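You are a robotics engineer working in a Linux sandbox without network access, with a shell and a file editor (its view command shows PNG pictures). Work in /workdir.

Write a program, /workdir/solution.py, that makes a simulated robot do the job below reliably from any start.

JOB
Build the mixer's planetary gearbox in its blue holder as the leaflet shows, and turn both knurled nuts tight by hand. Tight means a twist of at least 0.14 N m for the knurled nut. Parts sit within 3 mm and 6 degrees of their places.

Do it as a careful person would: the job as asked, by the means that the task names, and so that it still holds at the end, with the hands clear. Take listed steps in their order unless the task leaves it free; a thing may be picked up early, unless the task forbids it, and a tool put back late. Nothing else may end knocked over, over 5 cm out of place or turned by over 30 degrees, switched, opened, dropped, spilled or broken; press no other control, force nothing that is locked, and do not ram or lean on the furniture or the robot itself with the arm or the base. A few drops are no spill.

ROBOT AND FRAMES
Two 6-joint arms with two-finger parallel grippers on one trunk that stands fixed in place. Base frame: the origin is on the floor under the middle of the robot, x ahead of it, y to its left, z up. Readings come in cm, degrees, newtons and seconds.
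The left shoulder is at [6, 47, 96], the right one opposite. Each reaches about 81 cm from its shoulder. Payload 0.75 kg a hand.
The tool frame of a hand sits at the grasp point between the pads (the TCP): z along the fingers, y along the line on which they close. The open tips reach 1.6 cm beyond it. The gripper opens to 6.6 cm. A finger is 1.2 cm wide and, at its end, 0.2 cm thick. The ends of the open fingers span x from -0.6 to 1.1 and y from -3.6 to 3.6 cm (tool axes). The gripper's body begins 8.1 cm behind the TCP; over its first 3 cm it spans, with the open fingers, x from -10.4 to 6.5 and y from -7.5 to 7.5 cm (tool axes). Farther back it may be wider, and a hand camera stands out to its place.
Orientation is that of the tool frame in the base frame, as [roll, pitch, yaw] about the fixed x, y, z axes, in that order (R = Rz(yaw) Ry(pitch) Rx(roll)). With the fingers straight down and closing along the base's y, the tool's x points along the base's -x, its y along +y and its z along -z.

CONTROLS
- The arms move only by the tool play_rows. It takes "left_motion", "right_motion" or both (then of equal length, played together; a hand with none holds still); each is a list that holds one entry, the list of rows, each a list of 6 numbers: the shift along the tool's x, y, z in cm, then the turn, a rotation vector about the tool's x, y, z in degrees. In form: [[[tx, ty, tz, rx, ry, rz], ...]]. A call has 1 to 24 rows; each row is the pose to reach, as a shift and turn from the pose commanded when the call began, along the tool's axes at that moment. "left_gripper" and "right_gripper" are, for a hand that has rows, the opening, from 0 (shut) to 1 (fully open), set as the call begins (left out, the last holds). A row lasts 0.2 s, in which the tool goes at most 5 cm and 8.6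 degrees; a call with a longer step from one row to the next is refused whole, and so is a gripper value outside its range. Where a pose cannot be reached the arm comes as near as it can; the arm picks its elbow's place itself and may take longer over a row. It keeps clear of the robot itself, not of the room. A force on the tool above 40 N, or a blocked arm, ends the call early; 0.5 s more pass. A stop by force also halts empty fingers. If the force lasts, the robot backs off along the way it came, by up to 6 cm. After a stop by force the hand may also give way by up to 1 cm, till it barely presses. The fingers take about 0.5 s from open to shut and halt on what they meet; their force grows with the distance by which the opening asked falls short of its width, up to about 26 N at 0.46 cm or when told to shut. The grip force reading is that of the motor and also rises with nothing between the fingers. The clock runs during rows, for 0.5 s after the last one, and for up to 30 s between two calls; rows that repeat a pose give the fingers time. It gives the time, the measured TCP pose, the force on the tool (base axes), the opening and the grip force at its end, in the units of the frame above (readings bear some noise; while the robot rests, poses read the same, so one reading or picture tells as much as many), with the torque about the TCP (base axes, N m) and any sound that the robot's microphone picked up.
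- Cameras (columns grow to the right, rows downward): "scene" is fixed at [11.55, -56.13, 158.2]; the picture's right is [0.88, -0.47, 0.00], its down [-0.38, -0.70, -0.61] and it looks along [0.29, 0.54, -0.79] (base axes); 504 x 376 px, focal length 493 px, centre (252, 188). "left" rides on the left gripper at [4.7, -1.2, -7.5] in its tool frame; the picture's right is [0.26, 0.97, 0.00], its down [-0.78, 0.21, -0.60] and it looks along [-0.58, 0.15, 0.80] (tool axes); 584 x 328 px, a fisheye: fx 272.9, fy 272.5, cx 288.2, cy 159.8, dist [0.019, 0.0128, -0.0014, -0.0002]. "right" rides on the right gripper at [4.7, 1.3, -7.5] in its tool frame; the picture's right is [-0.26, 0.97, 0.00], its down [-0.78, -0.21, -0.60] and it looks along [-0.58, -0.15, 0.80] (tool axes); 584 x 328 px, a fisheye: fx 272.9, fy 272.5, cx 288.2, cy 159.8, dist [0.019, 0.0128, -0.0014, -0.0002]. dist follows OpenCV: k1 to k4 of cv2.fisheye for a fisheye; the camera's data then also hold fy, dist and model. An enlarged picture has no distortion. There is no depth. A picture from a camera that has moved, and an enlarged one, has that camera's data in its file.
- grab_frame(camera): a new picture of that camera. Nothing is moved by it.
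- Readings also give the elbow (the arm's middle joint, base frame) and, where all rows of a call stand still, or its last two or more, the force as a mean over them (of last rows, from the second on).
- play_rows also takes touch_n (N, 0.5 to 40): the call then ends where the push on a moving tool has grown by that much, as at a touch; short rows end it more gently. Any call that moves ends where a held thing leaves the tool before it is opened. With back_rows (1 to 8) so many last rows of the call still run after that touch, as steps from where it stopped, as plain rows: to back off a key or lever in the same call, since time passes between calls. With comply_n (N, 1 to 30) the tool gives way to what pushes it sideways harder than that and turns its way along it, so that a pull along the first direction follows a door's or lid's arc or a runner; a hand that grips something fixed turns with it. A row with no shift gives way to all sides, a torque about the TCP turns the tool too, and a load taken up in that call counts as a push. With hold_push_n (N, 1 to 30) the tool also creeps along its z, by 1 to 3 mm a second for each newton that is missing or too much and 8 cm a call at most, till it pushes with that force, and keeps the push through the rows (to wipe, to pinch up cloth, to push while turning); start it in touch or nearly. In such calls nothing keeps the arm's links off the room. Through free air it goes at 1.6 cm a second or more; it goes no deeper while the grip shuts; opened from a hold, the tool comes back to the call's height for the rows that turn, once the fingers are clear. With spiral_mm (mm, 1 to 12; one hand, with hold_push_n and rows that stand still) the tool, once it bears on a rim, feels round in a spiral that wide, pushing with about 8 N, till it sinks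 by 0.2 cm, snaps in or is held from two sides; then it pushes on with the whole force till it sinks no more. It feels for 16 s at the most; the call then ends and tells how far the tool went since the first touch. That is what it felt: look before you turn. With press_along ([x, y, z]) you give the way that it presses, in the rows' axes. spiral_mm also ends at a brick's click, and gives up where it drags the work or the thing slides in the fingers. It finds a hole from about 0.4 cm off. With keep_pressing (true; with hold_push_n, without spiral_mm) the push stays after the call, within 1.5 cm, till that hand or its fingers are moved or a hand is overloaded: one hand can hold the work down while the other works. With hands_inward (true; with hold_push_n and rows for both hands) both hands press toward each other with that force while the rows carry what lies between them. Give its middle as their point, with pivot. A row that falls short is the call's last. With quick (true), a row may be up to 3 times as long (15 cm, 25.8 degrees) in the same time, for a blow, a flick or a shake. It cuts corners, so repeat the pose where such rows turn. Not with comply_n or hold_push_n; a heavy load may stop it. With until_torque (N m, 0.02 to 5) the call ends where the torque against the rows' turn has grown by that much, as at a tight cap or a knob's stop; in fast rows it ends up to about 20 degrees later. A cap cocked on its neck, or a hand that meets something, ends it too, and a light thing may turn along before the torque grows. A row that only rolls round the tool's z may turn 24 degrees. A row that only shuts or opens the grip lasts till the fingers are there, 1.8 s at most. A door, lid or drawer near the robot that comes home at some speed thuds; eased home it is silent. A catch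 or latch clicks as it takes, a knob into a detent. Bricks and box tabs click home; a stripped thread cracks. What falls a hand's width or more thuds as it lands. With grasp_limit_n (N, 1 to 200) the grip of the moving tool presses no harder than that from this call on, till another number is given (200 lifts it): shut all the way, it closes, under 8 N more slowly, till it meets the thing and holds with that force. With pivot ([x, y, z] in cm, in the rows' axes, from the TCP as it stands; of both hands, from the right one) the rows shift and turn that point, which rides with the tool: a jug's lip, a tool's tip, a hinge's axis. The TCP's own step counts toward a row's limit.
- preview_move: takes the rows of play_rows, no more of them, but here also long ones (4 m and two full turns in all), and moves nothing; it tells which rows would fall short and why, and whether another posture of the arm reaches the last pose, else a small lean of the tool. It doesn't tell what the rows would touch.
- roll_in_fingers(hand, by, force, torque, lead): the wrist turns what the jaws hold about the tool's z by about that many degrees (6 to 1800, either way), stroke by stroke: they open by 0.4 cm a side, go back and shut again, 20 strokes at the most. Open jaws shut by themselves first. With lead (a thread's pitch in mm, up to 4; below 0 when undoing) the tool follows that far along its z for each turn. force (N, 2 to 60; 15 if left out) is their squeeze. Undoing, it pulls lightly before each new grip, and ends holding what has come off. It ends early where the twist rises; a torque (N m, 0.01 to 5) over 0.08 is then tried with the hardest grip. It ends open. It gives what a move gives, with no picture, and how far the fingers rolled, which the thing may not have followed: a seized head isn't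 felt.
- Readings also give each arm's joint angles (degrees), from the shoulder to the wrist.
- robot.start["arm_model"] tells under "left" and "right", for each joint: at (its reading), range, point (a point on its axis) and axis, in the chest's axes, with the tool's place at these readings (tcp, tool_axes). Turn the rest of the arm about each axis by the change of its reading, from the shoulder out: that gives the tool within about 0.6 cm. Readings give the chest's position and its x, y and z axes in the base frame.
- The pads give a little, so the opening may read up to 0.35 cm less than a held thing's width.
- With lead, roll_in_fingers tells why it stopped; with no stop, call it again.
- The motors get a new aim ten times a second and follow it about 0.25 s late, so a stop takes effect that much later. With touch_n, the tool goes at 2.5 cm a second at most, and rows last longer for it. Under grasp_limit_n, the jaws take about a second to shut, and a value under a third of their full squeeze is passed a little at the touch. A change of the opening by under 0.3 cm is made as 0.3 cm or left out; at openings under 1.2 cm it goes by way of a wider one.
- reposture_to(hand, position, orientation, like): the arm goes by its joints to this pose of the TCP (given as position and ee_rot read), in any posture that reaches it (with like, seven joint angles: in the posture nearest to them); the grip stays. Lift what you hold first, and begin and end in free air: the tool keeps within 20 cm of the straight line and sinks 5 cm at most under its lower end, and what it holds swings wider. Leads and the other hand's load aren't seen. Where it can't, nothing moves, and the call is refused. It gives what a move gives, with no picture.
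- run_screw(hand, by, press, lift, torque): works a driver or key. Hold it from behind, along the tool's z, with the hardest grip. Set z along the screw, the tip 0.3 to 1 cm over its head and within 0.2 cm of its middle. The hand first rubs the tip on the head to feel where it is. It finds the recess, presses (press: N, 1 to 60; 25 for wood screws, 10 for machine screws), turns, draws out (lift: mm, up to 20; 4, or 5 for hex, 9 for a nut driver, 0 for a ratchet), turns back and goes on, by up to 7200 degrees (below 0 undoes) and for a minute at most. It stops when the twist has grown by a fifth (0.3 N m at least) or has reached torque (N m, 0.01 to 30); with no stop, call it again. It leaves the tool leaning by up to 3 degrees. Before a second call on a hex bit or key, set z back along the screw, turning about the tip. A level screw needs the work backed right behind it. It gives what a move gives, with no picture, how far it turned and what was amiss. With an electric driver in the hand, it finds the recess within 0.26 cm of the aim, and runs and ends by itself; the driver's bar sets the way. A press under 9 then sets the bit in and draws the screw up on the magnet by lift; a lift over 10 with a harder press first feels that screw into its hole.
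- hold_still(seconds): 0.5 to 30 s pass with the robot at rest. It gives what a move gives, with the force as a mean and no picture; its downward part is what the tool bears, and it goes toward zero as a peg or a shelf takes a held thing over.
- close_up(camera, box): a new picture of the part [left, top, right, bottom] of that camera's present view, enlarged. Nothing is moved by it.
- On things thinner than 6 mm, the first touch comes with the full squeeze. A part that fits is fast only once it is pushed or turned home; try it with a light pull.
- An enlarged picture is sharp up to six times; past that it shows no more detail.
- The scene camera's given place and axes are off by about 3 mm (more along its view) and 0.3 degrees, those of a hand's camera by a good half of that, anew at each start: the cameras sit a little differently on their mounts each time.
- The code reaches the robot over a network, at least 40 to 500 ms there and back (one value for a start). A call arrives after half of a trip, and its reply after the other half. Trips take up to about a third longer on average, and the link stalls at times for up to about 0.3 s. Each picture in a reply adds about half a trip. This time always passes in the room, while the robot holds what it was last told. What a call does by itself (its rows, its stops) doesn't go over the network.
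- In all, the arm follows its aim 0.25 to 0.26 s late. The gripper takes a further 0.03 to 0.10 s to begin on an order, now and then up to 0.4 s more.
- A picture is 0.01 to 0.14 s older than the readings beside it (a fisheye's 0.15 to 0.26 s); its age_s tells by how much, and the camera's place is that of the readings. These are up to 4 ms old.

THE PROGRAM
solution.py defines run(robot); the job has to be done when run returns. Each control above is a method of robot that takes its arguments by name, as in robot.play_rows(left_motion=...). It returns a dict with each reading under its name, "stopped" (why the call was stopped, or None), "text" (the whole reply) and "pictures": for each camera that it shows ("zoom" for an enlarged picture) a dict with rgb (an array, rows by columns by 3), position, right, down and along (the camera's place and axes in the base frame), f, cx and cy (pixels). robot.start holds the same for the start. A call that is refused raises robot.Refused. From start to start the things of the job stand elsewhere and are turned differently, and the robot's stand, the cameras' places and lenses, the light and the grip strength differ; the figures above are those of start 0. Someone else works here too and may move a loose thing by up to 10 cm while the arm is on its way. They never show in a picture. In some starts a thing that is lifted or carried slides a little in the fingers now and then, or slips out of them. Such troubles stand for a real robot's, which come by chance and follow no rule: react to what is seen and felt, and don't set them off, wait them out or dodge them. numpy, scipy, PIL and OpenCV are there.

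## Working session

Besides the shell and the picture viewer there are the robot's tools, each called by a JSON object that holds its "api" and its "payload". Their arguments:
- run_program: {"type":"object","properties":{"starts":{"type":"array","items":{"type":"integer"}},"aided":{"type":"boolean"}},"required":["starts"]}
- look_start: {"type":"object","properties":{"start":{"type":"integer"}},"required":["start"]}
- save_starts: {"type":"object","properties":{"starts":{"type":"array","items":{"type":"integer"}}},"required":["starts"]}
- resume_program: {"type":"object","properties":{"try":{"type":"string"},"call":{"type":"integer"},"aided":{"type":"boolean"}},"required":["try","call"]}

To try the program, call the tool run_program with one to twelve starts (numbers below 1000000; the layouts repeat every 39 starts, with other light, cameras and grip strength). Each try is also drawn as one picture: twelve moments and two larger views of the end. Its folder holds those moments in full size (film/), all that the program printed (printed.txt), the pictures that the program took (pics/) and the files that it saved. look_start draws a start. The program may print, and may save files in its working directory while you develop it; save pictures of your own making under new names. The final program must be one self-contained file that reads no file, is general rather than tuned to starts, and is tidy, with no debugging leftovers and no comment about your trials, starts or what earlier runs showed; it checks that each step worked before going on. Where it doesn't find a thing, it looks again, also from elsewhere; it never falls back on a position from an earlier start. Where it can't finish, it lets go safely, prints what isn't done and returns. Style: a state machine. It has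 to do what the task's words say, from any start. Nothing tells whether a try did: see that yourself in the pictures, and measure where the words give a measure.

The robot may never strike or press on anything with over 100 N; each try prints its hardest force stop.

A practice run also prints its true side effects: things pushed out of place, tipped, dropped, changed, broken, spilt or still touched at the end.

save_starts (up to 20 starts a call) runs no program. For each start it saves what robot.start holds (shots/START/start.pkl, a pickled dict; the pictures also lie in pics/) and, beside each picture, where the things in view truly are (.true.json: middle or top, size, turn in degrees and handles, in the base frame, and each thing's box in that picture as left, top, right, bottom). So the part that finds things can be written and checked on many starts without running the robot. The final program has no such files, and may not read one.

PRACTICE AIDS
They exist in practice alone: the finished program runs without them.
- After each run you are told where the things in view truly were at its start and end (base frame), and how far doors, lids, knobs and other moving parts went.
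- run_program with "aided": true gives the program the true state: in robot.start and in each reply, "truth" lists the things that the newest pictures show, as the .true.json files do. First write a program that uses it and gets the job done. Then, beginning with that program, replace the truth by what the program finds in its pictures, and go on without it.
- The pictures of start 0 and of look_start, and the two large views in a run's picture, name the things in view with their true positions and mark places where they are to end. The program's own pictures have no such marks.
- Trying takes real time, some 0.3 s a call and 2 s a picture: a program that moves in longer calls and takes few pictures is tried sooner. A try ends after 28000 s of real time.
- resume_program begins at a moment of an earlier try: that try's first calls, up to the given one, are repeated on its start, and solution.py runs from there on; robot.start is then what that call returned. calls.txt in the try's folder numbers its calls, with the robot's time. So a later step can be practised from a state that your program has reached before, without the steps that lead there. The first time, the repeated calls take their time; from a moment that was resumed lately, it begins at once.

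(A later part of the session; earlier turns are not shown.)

```bash
cd /workdir; ls; cat mk; wc -l src/* dev/*; cat src/a_geom.py src/b_shape.py src/c_view.py
```

```text
__pycache__
dev
mk
pics
runs
sheet
shots
solution.py
src
start0
tile.py
v
#!/bin/sh
# mk [dev modules]   (R=run:call resumes from that checkpoint)
cd /workdir; (for f in src/*.py; do cat $f; printf '\n\n'; done; for f in "$@"; do cat dev/$f.py; done
if [ -n "$R" ]; then python3 - <<P
import glob,base64
r,c='$R'.split(':'); f=glob.glob('runs/%s*/state_%04d.pkl'%(r,int(c)))[0]
print('RESUME=%r'%base64.b64encode(open(f,'rb').read()))
P
fi) > solution.py; python3 -m py_compile solution.py
   100 src/a_geom.py
   138 src/b_shape.py
   247 src/c_view.py
   169 src/d_parts.py
   250 src/e_arm.py
   261 src/f_world.py
    94 src/g_see.py
   125 src/g_sort.py
   441 src/h_job.py
   154 dev/base.py
    22 dev/e1.py
    21 dev/e2.py
    23 dev/e3.py
    26 dev/e4.py
    54 dev/e5.py
    82 dev/harness.py
    78 dev/lib.py
    34 dev/off.py
    25 dev/t1.py
    49 dev/t2.py
    39 dev/t3.py
    43 dev/t4.py
    21 dev/t5.py
  2496 total
import collections
import enum
import functools
import itertools
import math
from dataclasses import dataclass, field

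import cv2
import numpy as np
from scipy import ndimage
from scipy.optimize import least_squares, nnls
from scipy.spatial import ConvexHull
from scipy.spatial.transform import Rotation

# ----------------------------------------------------------------------------------------------
# Frames. Lengths are in cm, angles in degrees, poses are 4 x 4 matrices.
# ----------------------------------------------------------------------------------------------

RAD = np.pi / 180
BENCH = 74.0
UP = np.array([0.0, 0.0, 1.0])


def turn(vector):
    return cv2.Rodrigues(np.asarray(vector, float) * RAD)[0]


def turn_of(matrix):
    return Rotation.from_matrix(matrix).as_rotvec(degrees=True)


def about_y(angle):
    cos, sin = math.cos(angle * RAD), math.sin(angle * RAD)
    return np.array([[cos, 0, sin], [0, 1, 0], [-sin, 0, cos]])


def about_z(angle):
    cos, sin = math.cos(angle * RAD), math.sin(angle * RAD)
    return np.array([[cos, -sin, 0], [sin, cos, 0], [0, 0, 1]])


def pose(position=(0, 0, 0), rotation=None, yaw=0.0):
    result = np.eye(4)
    result[:3, :3] = about_z(yaw) if rotation is None else rotation
    result[:3, 3] = position
    return result


def inverse(frame):
    return pose(-frame[:3, :3].T @ frame[:3, 3], frame[:3, :3].T)


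def carry(frame, points):
    return np.asarray(points, float) @ frame[:3, :3].T + frame[:3, 3]


def nudge(step, pivot):
    """The motion that turns by step[3:] about the pivot and shifts by step[:3]."""
    rotation = turn(step[3:])
    return pose(pivot - rotation @ pivot + step[:3], rotation)


def shifted(frame, shift):
    return pose(frame[:3, 3] + shift, frame[:3, :3])


def gap(target, frame):
    """Shift and turn, in base axes, that lead from a frame to the target."""
    return np.r_[target[:3, 3] - frame[:3, 3], turn_of(target[:3, :3] @ frame[:3, :3].T)]


def between(start, end, share):
    step = gap(end, start) * share
    return pose(start[:3, 3] + step[:3], turn(step[3:]) @ start[:3, :3])


def yaw_of(frame):
    return np.arctan2(frame[1, 0] - frame[0, 1], frame[0, 0] + frame[1, 1]) / RAD


def tilt_of(frame):
    return np.arccos(np.clip(frame[2, 2], -1, 1)) / RAD


def wrap(angle, period=360.0):
    return (angle + period / 2) % period - period / 2


def heading(angle):
    return np.stack([np.cos(angle * RAD), np.sin(angle * RAD), np.zeros_like(angle)], -1)


def length(vector):
    return np.linalg.norm(vector, axis=-1)


def unit(vector):
    return vector / (length(vector)[..., None] + 1e-12)


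# ----------------------------------------------------------------------------------------------
# Shapes: edges to look for, and solids that hide them or stand in the way.
# ----------------------------------------------------------------------------------------------


class Shape:
    def __init__(self, spacing=0.12):
        self.spacing = spacing
        self.points = np.zeros((0, 3))
        self.tangents = np.zeros((0, 3))
        self.barrels = []
        self.tubes = []
        self.hulls = []
        self.corners = []

    def add(self, points, tangents):
        self.points = np.vstack([self.points, points])
        self.tangents = np.vstack([self.tangents, np.broadcast_to(tangents, np.shape(points))])
        return self

    def line(self, start, end):
        start, end = np.array(start, float), np.array(end, float)
        count = max(1, round(length(end - start) / self.spacing))
        along = (np.arange(count)[:, None] + 0.5) / count
        return self.add(start + along * (end - start), unit(end - start))

    def outline(self, corners, z):
        for start, end in zip(corners, np.roll(corners, 1, axis=0)):
            self.line([*start[:2], z], [*end[:2], z])
        return self

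    def circle(self, radius, z, at=(0, 0), angles=None):
        if angles is None:
            count = max(12, round(2 * np.pi * radius / self.spacing))
            angles = (np.arange(count) + 0.5) * 360 / count
        return self.add(heading(angles) * radius + [*at, z], heading(angles + 90))

    def barrel(self, radius, low, high, at=(0, 0)):
        """The two sides of an upright cylinder, wherever it is seen from."""
        count = max(2, round((high - low) / self.spacing))
        heights = low + (np.arange(count) + 0.5) / count * (high - low)
        self.barrels.append((np.array([*at, 0.0]), radius, heights))
        return self

    def tube(self, radius, low, high, bore=0.0, at=(0, 0)):
        self.tubes.append((*at, radius, bore, low, high))
        return self

    def drum(self, radius, low, high, bore=0.0):
        self.tube(radius, low, high, bore).barrel(radius, low, high)
        return self.circle(radius, low).circle(radius, high)

    def pin(self, radius, low, high, at=(0, 0)):
        """An upright rod with a chamfered end."""
        self.tube(radius, low, high - 0.1, at=at).barrel(radius, low, high - 0.1, at)
        return self.circle(radius - 0.09, high, at).circle(radius, high - 0.1, at)

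    def teeth(self, count, tip, root, z):
        for angle in np.arange(count) * 360 / count:
            out, side = heading(angle), heading(angle + 90)
            self.add([out * tip + UP * z], side)
            for way in (-0.065, 0.065):
                self.add([out * (tip + root) / 2 + side * way + UP * z],
                         unit(out * (tip - root) - side * way))
        return self

    def hull(self, corners):
        self.corners.append(np.asarray(corners, float))
        self.hulls.append(np.unique(ConvexHull(corners).equations.round(6), axis=0))
        return self

    def box(self, xs, ys, zs):
        return self.hull(np.array(list(itertools.product(xs, ys, zs)), float))

    def skin(self):
        """Points spread over its solids."""
        points = []
        for x, y, radius, bore, low, high in self.tubes:
            for out in np.arange(radius, bore, -0.5):
                count = int(out * 16) + 4
                rim = heading(np.arange(count) * 360 / count) * out + (x, y, 0)
                levels = np.linspace(high, low, int((high - low) / 0.4) + 2)
                points += [rim + UP * z for z in levels[:None if out == radius else 1]]
        for corners in self.corners:
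            for start, end in itertools.combinations(corners, 2):
                points.append(np.linspace(start, end, int(length(end - start) / 0.5) + 2))
        return np.unique(np.vstack(points).round(3), axis=0)

    def edges(self, eye):
        """Edge points and their directions, for an eye given in the shape's frame."""
        points, tangents = [self.points], [self.tangents]
        for centre, radius, heights in self.barrels:
            towards = eye[:2] - centre[:2]
            if length(towards) > radius + 0.5:
                middle = np.arctan2(towards[1], towards[0]) / RAD
                half = np.arccos(radius / length(towards)) / RAD
                for side in (middle - half, middle + half):
                    points.append(centre + heading(side) * radius + heights[:, None] * UP)
                    tangents.append(np.tile(UP, (len(heights), 1)))
        return np.vstack(points), np.vstack(tangents)

    def hides(self, points, eye, grow):
        """Which points, in the shape's frame, lie behind its solids grown by so much."""
        rays = eye - points
        rays[np.abs(rays) < 1e-9] = 1e-9
        hidden = np.zeros(len(points), bool)
        for x, y, radius, bore, low, high in self.tubes:
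            ends = (np.array([[low - grow], [high + grow]]) - points[:, 2]) / rays[:, 2]
            first, last = np.maximum(ends.min(0), 0), np.minimum(ends.max(0), 1)
            start, slope = points[:, :2] - (x, y), rays[:, :2]
            nearest = np.clip(-(start * slope).sum(1) / (slope ** 2).sum(1), first, last)
            least, at_first, at_last = (
                length(start + slope * t[:, None]) for t in (nearest, first, last))
            hidden |= ((first < last) & (least < radius + grow)
                       & (np.maximum(at_first, at_last) > bore - grow * (bore > 0)))
        for planes in self.hulls:
            rate = rays @ planes[:, :3].T + 1e-12
            cross = (grow - planes[:, 3] - points @ planes[:, :3].T) / rate
            first = np.where(rate < 0, cross, 0).max(1, initial=0)
            last = np.where(rate > 0, cross, 1).min(1, initial=1)
            hidden |= first < last
        return hidden

    def distance(self, points):
        """About how far points, in the shape's frame, are from its solids."""
        nearest = np.full(len(points), 99.0)
        for x, y, radius, bore, low, high in self.tubes:
            out = length(points[:, :2] - (x, y))
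            across = np.maximum(out - radius, bore - out) if bore else out - radius
            upright = np.maximum(low - points[:, 2], points[:, 2] - high)
            outside = np.hypot(np.maximum(across, 0), np.maximum(upright, 0))
            nearest = np.minimum(nearest, outside + np.minimum(np.maximum(across, upright), 0))
        for planes in self.hulls:
            nearest = np.minimum(nearest, (points @ planes[:, :3].T + planes[:, 3]).max(1))
        return nearest


# ----------------------------------------------------------------------------------------------
# Pictures, and fitting shapes to their edges.
# ----------------------------------------------------------------------------------------------


def camera_frame(picture):
    axes = np.stack([picture["right"], picture["down"], picture["along"]], 1)
    return pose(picture["position"], Rotation.from_matrix(axes).as_matrix())


class View:
    """A picture with its lens and the camera's best known pose."""

    def __init__(self, picture, frame=None):
        self.rgb = np.asarray(picture["rgb"])
        self.frame = camera_frame(picture) if frame is None else frame
        self.focal = np.array([picture["f"], picture.get("fy", picture["f"])])
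        self.centre = np.array([picture["cx"], picture["cy"]]) - 0.5
        self.fisheye = picture["dist"] if picture.get("model") == "fisheye" else None
        self.size = np.array(self.rgb.shape[1::-1])
        self.blockers = []
        self.grains = {}
        self.smooth = cv2.GaussianBlur(self.rgb.astype(np.float32), (0, 0), 0.8)

    @property
    def eye(self):
        return self.frame[:3, 3]

    def tint(self):
        """How much redder and bluer than the green bench each pixel is, and how much lighter."""
        red, green, blue = np.moveaxis(np.log(self.smooth + 8), 2, 0)
        tint = np.stack([red - green, blue - green, green], -1)
        greenish = (tint[..., 0] < -0.07) & (np.abs(tint[..., 1] + 0.19) < 0.12) & (green > 4.2)
        return tint - (np.median(tint[greenish], 0) if greenish.any() else (-0.17, -0.19, 5.1))

    def colours(self):
        redder, bluer, lighter = np.moveaxis(self.tint, 2, 0)
        blurred = cv2.GaussianBlur(lighter, (0, 0), 1)
        plain = np.hypot(*np.gradient(blurred)) < 0.04
        return {"green": (np.hypot(redder, bluer) < 0.1) & plain,
                "blue": (bluer > 0.15) & (bluer > redder + 0.1),
                "red": (redder > 0.55) & (bluer > -0.1),
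                "bronze": (redder > 0.2) & (bluer < -0.12),
                "black": lighter < -0.7}

    def colour_of(self, shape, frame, others=()):
        pixels = self.grid[0][self.covered_by(shape, frame)]
        pixels = pixels[self.sees(self.on_level(pixels, frame[2, 3] + shape.skin[:, 2].mean()), others)]
        for colour, share in (("red", 0.08), ("bronze", 0.18), ("blue", 0.5), ("black", 0.55)):
            if self.colours[colour][pixels[:, 1], pixels[:, 0]].sum() > share * len(pixels):
                return colour
        return "steel"

    def grid(self):
        """Pixels spread over the picture, and the places on the bench's level that they show."""
        step = 1 if self.fisheye is not None else 2
        pixels = np.stack(np.meshgrid(*(np.arange(0, size, step) for size in self.size)), -1)
        return pixels, self.on_level(pixels, BENCH)

    def covered_by(self, shape, frame, grow=0.0):
        """Which pixels of the grid show this body."""
        pixels, places = self.grid
        outline = self.project(carry(frame, shape.skin))
        margin = 2 + 1.5 * grow * self.scale(frame[:3, 3])
        near = ((pixels > outline.min(0) - margin) & (pixels < outline.max(0) + margin)).all(-1)
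        back, beyond = inverse(frame), 2 * places[near] - self.eye
        near[near] = shape.hides(carry(back, beyond), carry(back, self.eye), grow)
        return near

    def project(self, points):
        local = (np.asarray(points, float) - self.eye) @ self.frame[:3, :3]
        if self.fisheye is None:
            return local[..., :2] / np.maximum(local[..., 2:], 1e-3) * self.focal + self.centre
        out = length(local[..., :2])[..., None] + 1e-9
        angle = np.arctan2(out, local[..., 2:])
        bent = angle * np.polyval([*self.fisheye[::-1], 1], angle ** 2)
        return local[..., :2] / out * bent * self.focal + self.centre

    def rays(self, pixels):
        flat = (np.asarray(pixels, float) - self.centre) / self.focal
        if self.fisheye is not None:
            bent = angle = length(flat)[..., None] + 1e-9
            for _ in range(6):
                angle = bent / np.polyval([*self.fisheye[::-1], 1], angle ** 2)
            flat = flat / bent * np.tan(np.minimum(angle, 1.5))
        return unit(np.concatenate([flat, np.ones_like(flat[..., :1])], -1)) @ self.frame[:3, :3].T

    def on_level(self, pixels, z):
        rays = self.rays(pixels)
        return self.eye + rays * ((z - self.eye[2]) / np.minimum(rays[..., 2:], -1e-3))

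    def inside(self, pixels, margin=0):
        return ((pixels >= margin) & (pixels <= self.size - 1 - margin)).all(-1)

    def scale(self, point):
        """Pixels to the cm at a point."""
        across = unit(np.cross(point - self.eye, self.frame[:3, 1]))
        return length(self.project(point + 0.1 * across) - self.project(point)) * 10

    def box_round(self, point, radius):
        """The square of the picture that shows what lies round a point."""
        half = np.clip(radius * self.scale(point), self.size[0] / 12, self.size[1] / 2)
        middle = np.clip(self.project(point), half, self.size - half)
        return [*(middle - half).tolist(), *(middle + half).tolist()]

    def sample(self, pixels, image=None):
        pixels = np.asarray(pixels, np.float32)
        return cv2.remap(self.smooth if image is None else image, pixels[..., 0], pixels[..., 1],
                         cv2.INTER_LINEAR, borderMode=cv2.BORDER_REPLICATE)

    def sees(self, points, others=()):
        """Which points are in the picture and behind nothing."""
        seen = self.inside(self.project(points), 3)
        for shape, frame, grow in [*others, *self.blockers]:
            back = inverse(frame)
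            seen[seen] = ~shape.hides(carry(back, points[seen]), carry(back, self.eye), grow)
        return seen

    def edges(self, bodies, others=()):
        """Points of the bodies' visible edges, their pixels, and the edges' normals there."""
        points, tangents = [], []
        for shape, frame in bodies:
            local, along = shape.edges(carry(inverse(frame), self.eye))
            points.append(carry(frame, local))
            tangents.append(along @ frame[:3, :3].T)
        points, tangents = np.vstack(points), np.vstack(tangents)
        seen = self.sees(points, [(*body, -0.012) for body in bodies] + list(others))
        seen &= np.abs((unit(points - self.eye) * tangents).sum(1)) < 0.97
        points, tangents = points[seen], tangents[seen]
        pixels = self.project(points)
        along = unit(self.project(points + 0.01 * tangents) - pixels)
        return points, pixels, along[:, ::-1] * (1, -1)

    def steps_across(self, pixels, normals, reach):
        """Where the colour steps along each normal within so many pixels, and how clearly."""
        offsets = np.arange(-reach - 2.0, reach + 2.5)
        sideways = normals[:, ::-1] * (1, -1)
        middle = pixels[:, None] + normals[:, None] * offsets[:, None]
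        left, centre, right = (self.sample(middle + k * sideways[:, None]) for k in (-1.5, 0, 1.5))
        profile = (left + centre + right) / 3
        slope = length(profile[:, 2:] - profile[:, :-2]) / 2
        drift = length(right - left)[:, 2:-2] / 3
        before, here, after = slope[:, :-2], slope[:, 1:-1], slope[:, 2:]
        peak = (here > before) & (here >= after) & self.inside(middle[:, 2:-2], 2)
        place = offsets[2:-2] + 0.5 * (before - after) / np.minimum(before - 2 * here + after, -1e-6)
        clarity = here ** 2 / (here ** 2 + 25 + 4 * drift ** 2)
        return np.where(peak, place, 0), np.where(peak, clarity, 0)

    def grain_of(self, shrink):
        """The direction of the edges, as a doubled angle, in the picture made smaller."""
        if shrink not in self.grains:
            small = cv2.resize(cv2.GaussianBlur(self.smooth, (0, 0), 0.6 * shrink), None,
                               fx=1 / shrink, fy=1 / shrink, interpolation=cv2.INTER_LINEAR)
            across, down = (cv2.Sobel(small, cv2.CV_32F, 1 - k, k) / 8 for k in (0, 1))
            xx, yy, xy = (across ** 2).sum(2), (down ** 2).sum(2), (across * down).sum(2)
            self.grains[shrink] = np.stack([xx - yy, 2 * xy]) / (xx + yy + 20)
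        return self.grains[shrink]

    def best_shift(self, bodies, reach, others=(), grain=0.06):
        """The shift in pixels, within reach (cm), that lays the bodies' edges on the picture's."""
        points, pixels, normals = self.edges(bodies, others)
        if len(points) < 8:
            return np.zeros(2), 0.0
        scale = self.scale(points.mean(0))
        shrink = max(1.0, round(2 * grain * scale) / 2)
        span = int(np.ceil(reach * scale / shrink))
        grain = self.grain_of(shrink)
        cells = np.round((pixels + 0.5) / shrink + 0.5).astype(int)
        cells = np.clip(cells, 0, np.array(grain.shape[:0:-1]) + 1)
        grain = np.pad(grain, ((0, 0), (span + 1, span + 1), (span + 1, span + 1)))
        doubled = np.stack([normals[:, 0] ** 2 - normals[:, 1] ** 2, 2 * normals.prod(1)], 1)
        score = np.zeros((2 * span + 1,) * 2, np.float32)
        for (x, y), (a, b) in zip(cells, doubled.astype(np.float32)):
            window = grain[:, y:y + 2 * span + 1, x:x + 2 * span + 1]
            score += a * window[0] + b * window[1]
        y, x = np.unravel_index(score.argmax(), score.shape)
        return (np.array([x, y]) - span) * shrink, float(score.max() / len(cells))


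@dataclass
class Fit:
    motion: np.ndarray
    spread: np.ndarray
    match: float
    count: int


def spread_of(shift, angle):
    """Covariance of a pose from its standard deviations of shift and of turn."""
    return np.diag(np.r_[np.broadcast_to(shift, 3), np.broadcast_to(angle, 3)] ** 2 + 1e-10)


def pixel_rates(view, points, pivot):
    """How the points' pixels follow a nudge about the pivot."""
    pixels = view.project(points)
    by_shift = np.stack([view.project(points + 0.01 * axis) - pixels for axis in np.eye(3)], 2) * 100
    by_turn = np.cross((points - pivot)[:, None], by_shift) * RAD
    return np.concatenate([by_shift, by_turn], 2)


def fit(views, bodies, pivot, spread, others=(), search=0.0, reach=0.2, grain=0.06):
    """Move the bodies as one, within the given spread, till their edges lie on the pictures'."""
    stiffness = np.linalg.inv(spread)
    step = np.zeros(6)

    def moved():
        return [(shape, nudge(step, pivot) @ frame) for shape, frame in bodies]

    if search:
        shift, _ = views[0].best_shift(bodies, search, others, grain)
        points = views[0].edges(bodies, others)[0]
        if len(points):
            rates = pixel_rates(views[0], points, pivot).reshape(-1, 6)
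            weight = 10 / len(points)
            step = np.linalg.solve(weight * rates.T @ rates + stiffness,
                                   weight * rates.T @ np.tile(shift, len(points)))
    information, matches = stiffness, np.zeros(0)
    for width in (reach, reach / 2, reach / 4):
        found = []
        for view in views:
            points, pixels, normals = view.edges(moved(), others)
            if len(points) >= 6:
                window = max(3, int(round(width * view.scale(points.mean(0)))))
                rates = np.einsum("nk,nkj->nj", normals, pixel_rates(view, points, pivot + step[:3]))
                found.append((rates, window, *view.steps_across(pixels, normals, window)))
        change = np.zeros(6)
        for share in (0.5, 0.5, 0.35, 0.35, 0.25, 0.25, 0.2):
            information, pull, matches = stiffness.copy(), -stiffness @ (step + change), [np.zeros(0)]
            for rates, window, places, clarity in found:
                blur = max(0.8, share * window)
                misses = places - (rates @ change)[:, None]
                likely = clarity * np.exp(-0.5 * (misses / blur) ** 2)
                likely /= likely.sum(1, keepdims=True) + 0.2
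                trust = 1 / (4 * blur ** 2)
                information += trust * (rates.T * likely.sum(1)) @ rates
                pull += trust * rates.T @ (likely * misses).sum(1)
                matches.append((clarity * (np.abs(misses) < 1.5)).max(1))
            change += np.linalg.solve(information, pull)
            matches = np.concatenate(matches)
        step = np.r_[step[:3] + change[:3], turn_of(turn(change[3:]) @ turn(step[3:]))]
    match = float(matches.mean()) if len(matches) else 0.0
    return Fit(nudge(step, pivot), np.linalg.inv(information), match, len(matches))
```

```bash
cd /workdir; cat src/d_parts.py src/e_arm.py
```

```text
# ----------------------------------------------------------------------------------------------
# The holder and the parts. Each frame lies on the axis, at the bottom; ears lie along its y.
# ----------------------------------------------------------------------------------------------


def rectangle(x, y):
    return np.array([[x, y], [-x, y], [-x, -y], [x, -y]])


def holder_shape():
    shape = Shape(0.2).box((-4.2, 4.2), (-5.5, 5.5), (0, 0.6)).outline(rectangle(4.17, 5.46), 0.58)
    shape.outline(rectangle(2.65, 3.1), 3.6).outline(rectangle(2.65, 3.1), 0.6)
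    shape.outline(rectangle(0.5, 2.8) - (3.45, 0), 0.65).circle(1.0, 2.36)
    for side in (-1, 1):
        shape.box((side * 1.9, side * 2.65), (-3.1, 3.1), (0, 3.6))
        shape.box((-2.65, 2.65), (side * 2.35, side * 3.1), (0, 3.6))
        shape.line((side * 1.9, -3.1, 3.6), (side * 1.9, 3.1, 3.6))
        shape.line((-1.7, side * 2.35, 3.6), (1.7, side * 2.35, 3.6))
    for corner, bolt in zip(rectangle(2.65, 3.1), rectangle(3.4, 4.7)):
        shape.line((*corner, 0.6), (*corner, 3.6))
        shape.outline(heading(np.arange(6) * 60.0)[:, :2] * 0.425 + bolt, 0.9)
        shape.tube(0.37, 0, 0.9, at=bolt)
    return shape


def add_ears(shape, low, high, holes=True):
    for side, at in zip((-1, 1), STUDS):
        angles = np.arange(-135.0, 136, 15) + 90 * side
        shape.tube(0.62, low, high, 0.28 * holes, at).barrel(0.62, low, high, at)
        shape.circle(0.62, low, at, angles).circle(0.62, high, at, angles)
        shape.box((-0.35, 0.35), (side * 2.7, side * 3.1), (low, high))
        if holes:
            shape.circle(0.37, high, at)
    return shape


def housing_shape():
    shape = add_ears(Shape().drum(2.8, 1.4, 2.6, 1.62), 1.4, 2.6, holes=False)
    shape.tube(1.7, 0, 1.7, 0.82).circle(1.705, 2.6).circle(1.62, 1.7).circle(0.82, 1.7)
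    for at in STUDS:
        shape.pin(0.245, 2.6, 7.52, at)
    return shape


def ring_shape(height):
    return add_ears(Shape().drum(2.8, 0, height, 2.35), 0, height)


def cover_shape():
    shape = add_ears(Shape().drum(2.8, 0, 0.7, 0.55), 0, 0.7).drum(1.47, 0.7, 1.58, 1.12)
    return shape.circle(1.2, 1.58).circle(0.55, 0.88)


def carrier_shape(pins, low, high, top, foot):
    shape = Shape(0.1).drum(2.15, low, high - 0.045).circle(2.105, high)
    shape.tube(foot, 0, low).barrel(foot, 0.1, low)
    for at in pin_places(pins):
        shape.pin(0.29, high, top, at)
    return shape.circle(foot - 0.03, 0.1)


def pin_places(count):
    return heading(np.arange(count) * 360 / count)[:, :2] * 1.5


def bearing_shape(radius, height, bore, seal):
    shape = Shape(0.08).drum(radius, 0, height - 0.04, bore).circle(bore, height - 0.04)
    for edge in (bore + 0.045, *seal, radius - 0.043):
        shape.circle(edge, height)
    return shape


def planet_shape(height):
    shape = Shape(0.06).tube(0.85, 0, height, 0.3).teeth(18, 0.96, 0.78, height)
    shape.circle(0.38, height).circle(0.31, height - 0.07).barrel(0.97, 0, height)
    return shape.circle(0.97, 0, angles=np.arange(18) * 20.0)


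def pinion_shape():
    shape = Shape(0.08).tube(0.55, 0, 1.0).teeth(12, 0.68, 0.48, 1.0).barrel(0.66, 0, 1.0)
    return shape.circle(0.66, 0, angles=np.arange(12) * 30.0).pin(0.39, 1.0, 3.8)


def nut_shape():
    shape = Shape(0.06).drum(1.0, 0.9, 1.9, 0.25).circle(0.31, 1.9)
    return shape.tube(0.59, 0, 0.9).barrel(0.59, 0, 0.9).circle(0.59, 0)


def block_shape():
    corners = rectangle(2.28, 9.6)
    shape = Shape(0.25).box((-2.28, 2.28), (-9.6, 9.6), (0, 2.72)).outline(corners, 0).outline(corners, 2.72)
    return shape.circle(0.95, 2.72, (0, -6.5)).circle(0.95, 2.72, (0, 6.5))


@dataclass(eq=False)
class Kind:
    name: str
    shape: Shape
    colour: str
    height: float
    width: float  # between the fingers
    grip: float  # how low the fingertips come, above its bottom
    period: float  # the turn after which it looks the same, 0 for any
    eared: bool = False
    reversible: bool = False
    slant: float = 0.0  # from how far off the vertical it is best watched

    @property
    def size(self):
        return max(self.height, self.width + 2.5 * self.eared)


STUDS = np.array([[0, -3.42], [0, 3.42]])
HOLDER = holder_shape()
HOUSING = Kind("housing", housing_shape(), "steel", 7.5, 5.6, 1.6, 180, eared=True)
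LARGE_BEARING = Kind("large bearing", bearing_shape(1.6, 0.9, 0.753, (0.957, 1.425)), "red",
                     0.9, 3.2, 0.45, 0, reversible=True)
OUTPUT_CARRIER = Kind("output carrier", carrier_shape(4, 4.31, 4.85, 6.0, 0.73), "steel",
                      6.0, 4.3, 4.0, 90)
STEEL_PLANET = Kind("steel planet", planet_shape(1.2), "steel", 1.2, 1.8, 0.55, 20, reversible=True)
TALL_RING = Kind("tall black ring gear", ring_shape(2.0), "black", 2.0, 5.6, 0.7, 180, True, True)
BLACK_CARRIER = Kind("black planet carrier", carrier_shape(3, 1.36, 1.77, 2.6, 0.66), "black",
                     2.6, 4.3, 1.25, 120)
BRONZE_PLANET = Kind("bronze planet", planet_shape(0.9), "bronze", 0.9, 1.8, 0.3, 20, reversible=True)
SHORT_RING = Kind("short bronze ring gear", ring_shape(1.4), "bronze", 1.4, 5.6, 0.3, 180, True, True)
PINION = Kind("motor pinion", pinion_shape(), "steel", 3.8, 0.78, 1.9, 30)
COVER = Kind("end cover", cover_shape(), "steel", 1.58, 5.6, 0.15, 180, eared=True)
SMALL_BEARING = Kind("small bearing", bearing_shape(1.1, 0.7, 0.4, (0.58, 0.985)), "red",
                     0.7, 2.2, 0.2, 0, reversible=True)
NUT = Kind("knurled nut", nut_shape(), "bronze", 1.9, 2.0, 0.85, 0)
BLOCK = Kind("wooden block", block_shape(), "bronze", 2.72, 19.2, 0, 180)
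PARTS = [HOUSING, LARGE_BEARING, OUTPUT_CARRIER, STEEL_PLANET, TALL_RING, BLACK_CARRIER,
         BRONZE_PLANET, SHORT_RING, PINION, COVER, SMALL_BEARING, NUT]


# ----------------------------------------------------------------------------------------------
# The gripper, in the tool's frame.
# ----------------------------------------------------------------------------------------------

FULL_OPENING = 6.6
PINCH = np.array([0.41, 0, 1.15])
FINGER = [(1.6, -0.09, 0.91, 0, 0.18), (-1, -1.04, 1.42, 0.26, 1.35),
          (-4.5, -2.8, 2.0, 0.48, 2.9), (-8.1, -3.2, 2.9, 0.6, 3.6)]


@functools.lru_cache(maxsize=None)
def fingers(opening):
    """Both fingers, from their sections: height, least and most x, inner and outer y."""
    shape = Shape(0.08)
    for side in (-1, 1):
        sections = [np.array([(x, side * (opening / 2 + y), z) for x, y in
                              ((back, inner), (front, inner), (front, outer), (back, outer))])
                    for z, back, front, inner, outer in FINGER]
        for lower, upper in itertools.pairwise(sections):
            shape.hull(np.vstack([lower, upper]))
        tip, above = sections[:2]
        shape.line(tip[0], tip[1]).line(tip[1], tip[2]).line(tip[0], above[0]).line(tip[2], above[2])
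    return shape


def palm_shape():
    shape = Shape().box((-3.6, 3.6), (-7.5, 7.5), (-12, -8.1)).box((2, 6.7), (-3.6, 3.6), (-12, -6.9))
    shape.hull([(x, y, z) for y in (-2.4, 2.4)
                for x, z in ((-3, -8.1), (-10.5, -9.4), (-12, -12), (-9, -15), (-3, -15))])
    return shape.box((-4, 4), (-4, 4), (-24, -12))


PALM = palm_shape()
HAND_CORNERS = np.vstack([PINCH, *PALM.corners])
# ----------------------------------------------------------------------------------------------
# The arms.
# ----------------------------------------------------------------------------------------------

JOINTS = [0, 1, 3, 4, 5, 6]
SHOULDER = 1
PLAY = np.array([0.3, 1.7, 0.3, 0.3, 0.2, 0.4])  # how far a joint's aim turns back before it follows


class Trouble(Exception):
    """A step did not go as planned."""


class Missing(Trouble):
    """A part is not where it was seen."""


class Chain:
    """The angles of an arm's six joints against the pose of its tool."""

    def __init__(self, model, chest):
        at = np.array(model["at"])[JOINTS]
        _, self.shoulder, elbow, _, wrist, _ = np.array(model["point"])[JOINTS] + chest
        self.limits = np.array(model["range"])[JOINTS].T
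        self.sense = np.sign(model["axis"][0][2])
        upper = elbow - self.shoulder
        self.upper, self.fore = length(upper), length(wrist - elbow)
        self.hand = length(model["tcp"] + chest - wrist)
        self.crook = math.atan2(upper @ heading(self.sense * at[0]), upper[2]) / RAD - at[1]

    def forward(self, angles):
        swing, shoulder, elbow, twist, bend, roll = angles
        base = about_z(self.sense * swing)
        fore = base @ about_y(shoulder + elbow)
        tool = fore @ about_z(self.sense * twist) @ about_y(bend) @ about_z(self.sense * roll)
        return pose(self.shoulder + self.upper * base @ about_y(shoulder + self.crook)[:, 2]
                    + self.fore * fore[:, 2] + self.hand * tool[:, 2], tool)

    def backward(self, tool):
        """The angles for a pose, with the elbow up and the wrist bent forward; None if too far."""
        x, y, z = tool[:3, 3] - self.hand * tool[:3, 2] - self.shoulder
        span = math.hypot(x, y, z)
        if not 10 < span < self.upper + self.fore:
            return None
        swing = math.atan2(y, x) / RAD
        elbow = math.acos((span ** 2 - self.upper ** 2 - self.fore ** 2) / (2 * self.upper * self.fore))
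        shoulder = math.atan2(math.hypot(x, y), z) - math.atan2(
            self.fore * math.sin(elbow), self.upper + self.fore * math.cos(elbow))
        wrist = (about_z(swing) @ about_y((shoulder + elbow) / RAD)).T @ tool[:3, :3]
        return np.array([self.sense * swing, shoulder / RAD - self.crook, elbow / RAD + self.crook,
                         self.sense * math.atan2(wrist[1, 2], wrist[0, 2]) / RAD,
                         math.acos(min(1.0, wrist[2, 2])) / RAD,
                         self.sense * math.atan2(wrist[2, 1], -wrist[2, 0]) / RAD])

    def nearest(self, tool, angles):
        """The angles for a pose that lies close to the one at the given angles."""
        for _ in range(4):
            rates = self.rates(angles)
            angles = angles + np.linalg.solve(rates.T @ rates + 1e-4 * np.eye(6),
                                              rates.T @ gap(tool, self.forward(angles)))
        return angles

    def rates(self, angles):
        here = self.forward(angles)
        return np.stack([gap(self.forward(angles + step), here) for step in np.eye(6) / 100], 1) * 100


class Arm:
    """One arm. Its motors lag behind their aim and the tool lies off their readings; poses given
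    to it and read from it are true ones, as well as the pictures have shown them."""

    def __init__(self, robot, name):
        self.robot, self.name = robot, name
        self.chain = Chain(robot.start["arm_model"][name], np.array(robot.start["chest position"]))
        self.note(robot.start)
        self.aim = self.chain.forward(self.angles)
        self.lens = View(robot.start["pictures"][name])
        self.given_mount = self.mount = inverse(self.aim) @ self.lens.frame
        self.offsets = np.zeros(6)
        self.correction = np.eye(4)
        self.lag = np.array([-0.1, -1.8, 0.3, 0.0, -0.5, -0.2])
        self.play = PLAY / 2
        self.asked = FULL_OPENING

    def note(self, reply):
        rotation = Rotation.from_euler("xyz", reply[self.name + "_ee_rot"], degrees=True)
        self.angles = self.chain.nearest(pose(reply[self.name + "_position"], rotation.as_matrix()),
                                         np.array(reply[self.name + "_joint angles"])[JOINTS])
        self.opening = reply[self.name + "_opening"]
        self.force = np.array(reply[self.name + "_wrist_force"])
        self.torque = np.array(reply[self.name + "_wrist_torque"])

    @property
    def tool(self):
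        return self.tool_at(self.angles)

    def tool_at(self, angles):
        return self.correction @ self.chain.forward(angles + self.offsets)

    def angles_for(self, tool):
        angles = self.chain.backward(inverse(self.correction) @ tool)
        return None if angles is None else angles - self.offsets

    def strain(self, tool):
        """How awkward a pose is for the arm: 0 at ease, 1 or more where it must not be sent."""
        angles = self.angles_for(tool)
        if angles is None:
            return 9.0
        low, high = self.chain.limits
        room = np.minimum(angles - low, high - angles).min()
        return max(0.0, (12 - room) / 8, (50 - angles[2]) / 24, (30 - angles[4]) / 18,
                   (abs(angles[3]) - 100) / 40)

    def send(self, aims, **options):
        """Send the motors' aim through these poses. Returns why it was stopped, if it was."""
        for first in range(0, len(aims), 24):
            back = inverse(self.aim)
            rows = [[*(back @ aim)[:3, 3].tolist(), *turn_of((back @ aim)[:3, :3]).tolist()]
                    for aim in aims[first:first + 24]]
            reply = self.robot.play_rows(**{self.name + "_motion": [rows]}, **options)
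            self.note(reply)
            self.aim = aims[first + len(rows) - 1]
            if reply["stopped"]:
                self.aim = self.chain.forward(self.angles)
                return reply["stopped"]
        return None

    @property
    def lead(self):
        return self.chain.nearest(self.aim, self.angles) - self.angles

    def drive(self, path, **options):
        """Run the joints' aim through these angles."""
        aims = [self.aim]
        for aim in map(self.chain.forward, path):
            start, way = aims[-1], gap(aim, aims[-1])
            count = int(max(length(way[:3]) / 4.8, length(way[3:]) / 8.3)) + 1
            aims += [between(start, aim, (k + 1) / count) for k in range(count)]
        stopped = self.send(aims[1:], **options)
        if stopped:
            self.play = PLAY / 2
            raise Trouble(stopped)

    def follow(self, path, **options):
        """Run the joints through these angles, leading each by its usual lag in the way it goes."""
        aims, last = [], self.angles
        for angles in path:
            before = self.play
            self.play = np.where(np.abs(angles - last) > 0.015, PLAY * (angles > last), before)
            if abs(self.play - before)[SHOULDER] > 0.6:
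                aims.append(last + self.lag + self.play)
            aims.append(angles + self.lag + self.play)
            last = angles
        self.drive(aims, **options)
        self.lag = self.lag + np.clip(last - self.angles, -0.6, 0.6) / 4

    def glide(self, path, pace=1.0, **options):
        """Follow a line of joint angles, easing in and out."""
        path = np.vstack([self.angles, path])
        tools = [self.chain.forward(angles) for angles in path]
        ways = np.array([gap(*pair) for pair in itertools.pairwise(tools)])
        marks = np.cumsum(np.r_[0, np.maximum(length(ways[:, :3]) / 3, length(ways[:, 3:]) / 7)])
        marks /= pace
        ease = min(marks[-1] / 2, 1.5)
        count = int(marks[-1] + 2 * ease) + 2
        speed = np.minimum(np.arange(count) + 0.7, np.arange(count)[::-1] + 0.3).clip(0, 2 * ease + 0.01)
        times = np.cumsum(speed) / speed.sum() * marks[-1]
        self.follow(np.stack([np.interp(times, marks, joint) for joint in path.T], 1), **options)

    def line(self, start, end):
        """Joint angles along the straight line between two poses."""
        way = gap(end, start)
        count = int(max(length(way[:3]), length(way[3:]) / 3)) + 1
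        path = [self.angles_for(between(start, end, (k + 1) / count)) for k in range(count)]
        if any(angles is None for angles in path):
            raise Trouble("out of reach")
        return path

    def slide(self, target, pace=0.6, **options):
        self.glide(self.line(self.tool, target), pace, **options)

    def miss(self, target, point):
        """Shift of a point of the tool, and turn, that are left to the target."""
        return np.r_[carry(target, point) - carry(self.tool, point), gap(target, self.tool)[3:]]

    def approach(self, miss, point):
        """One fine step. A joint that turns back gets lost in its play, so few of them do."""
        rates = self.chain.rates(self.angles + self.offsets)
        rates[:3] += np.cross(rates[3:].T * RAD, self.tool[:3, :3] @ point).T
        weights = np.array([50, 50, 12, 2, 2, 1])
        gains = np.r_[0.65, 0.65, 0.85, [np.clip(length(miss[3:]) / 3, 0.4, 0.9)] * 3]
        rates = np.vstack([rates * weights[:, None], 1.5 * np.eye(6)])
        wanted = np.r_[miss * weights * gains, np.zeros(6)]
        ways, choices = np.where(self.play > PLAY / 2, 1, -1), []
        for signs in map(np.array, itertools.product((1, -1), repeat=6)):
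            amounts, left = nnls(rates * signs, wanted)
            bother = (signs != ways) @ [2, 9 * (ways[SHOULDER] > 0), 3, 1, 2, 0.1]
            choices.append((left ** 2 + bother, amounts * signs))
        change = min(choices, key=lambda choice: choice[0])[1]
        lead = self.lead - 0.6 * PLAY * ways * (change * ways < -0.01)
        if change[SHOULDER] > 0.01:
            lead[SHOULDER] = max(self.lead[SHOULDER], self.lag[SHOULDER] + PLAY[SHOULDER] - 0.4)
        elif change[SHOULDER] < -0.01:
            lead[SHOULDER] = min(self.lead[SHOULDER], self.lag[SHOULDER] + 0.3)
        self.play = np.where(np.abs(change) > 0.01, PLAY * (change > 0), self.play)
        self.drive([self.angles + lead + share * change for share in (0.7, 1)])

    def settle(self, target, point=PINCH, within=0.08, under=0.3):
        """Bring a point of the tool to where it lies in the target pose, or at most so far under."""
        for tried in range(20):
            miss, slack = self.miss(target, point), max(1, tried / 8)
            if (length(miss[:2]) < within * slack and -0.1 < miss[2] / slack < under
                    and length(miss[3:]) < 1.2 * slack):
                return
            miss[2] = max(miss[2], -0.4)
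            self.approach(miss, point)
        raise Trouble("the arm does not get to its place")

    def relax(self):
        """Take the downward push off the tool."""
        lead = self.lead
        lead[SHOULDER] = min(lead[SHOULDER], self.lag[SHOULDER] + PLAY[SHOULDER] - 0.5)
        self.drive([self.angles + lead])

    def grip(self, opening, force=200):
        self.asked = float(np.clip(opening, 0, FULL_OPENING))
        return self.send([self.aim], grasp_limit_n=force,
                         **{self.name + "_gripper": self.asked / FULL_OPENING})

    def look(self, point, radius):
        """An enlarged picture of what lies round a point."""
        self.lens.frame = self.tool @ self.mount
        reply = self.robot.close_up(camera=self.name, box=self.lens.box_round(point, radius))
        return self.view_of(reply["pictures"]["zoom"])

    def look_wide(self):
        return self.view_of(self.robot.grab_frame(camera=self.name)["pictures"][self.name])

    def correct(self, motion, view):
        """Take in that the world appeared in a view as if moved so."""
        back = inverse(motion)
        self.correction = back @ self.correction
        view.frame = back @ view.frame
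        view.blockers = [(shape, back @ frame, grow) for shape, frame, grow in view.blockers]

    def view_of(self, picture):
        self.angles = self.chain.nearest(camera_frame(picture) @ inverse(self.given_mount), self.angles)
        view = View(picture, self.tool @ self.mount)
        view.blockers.append((fingers(round(self.opening, 1)), self.tool, 0.06))
        return view
```

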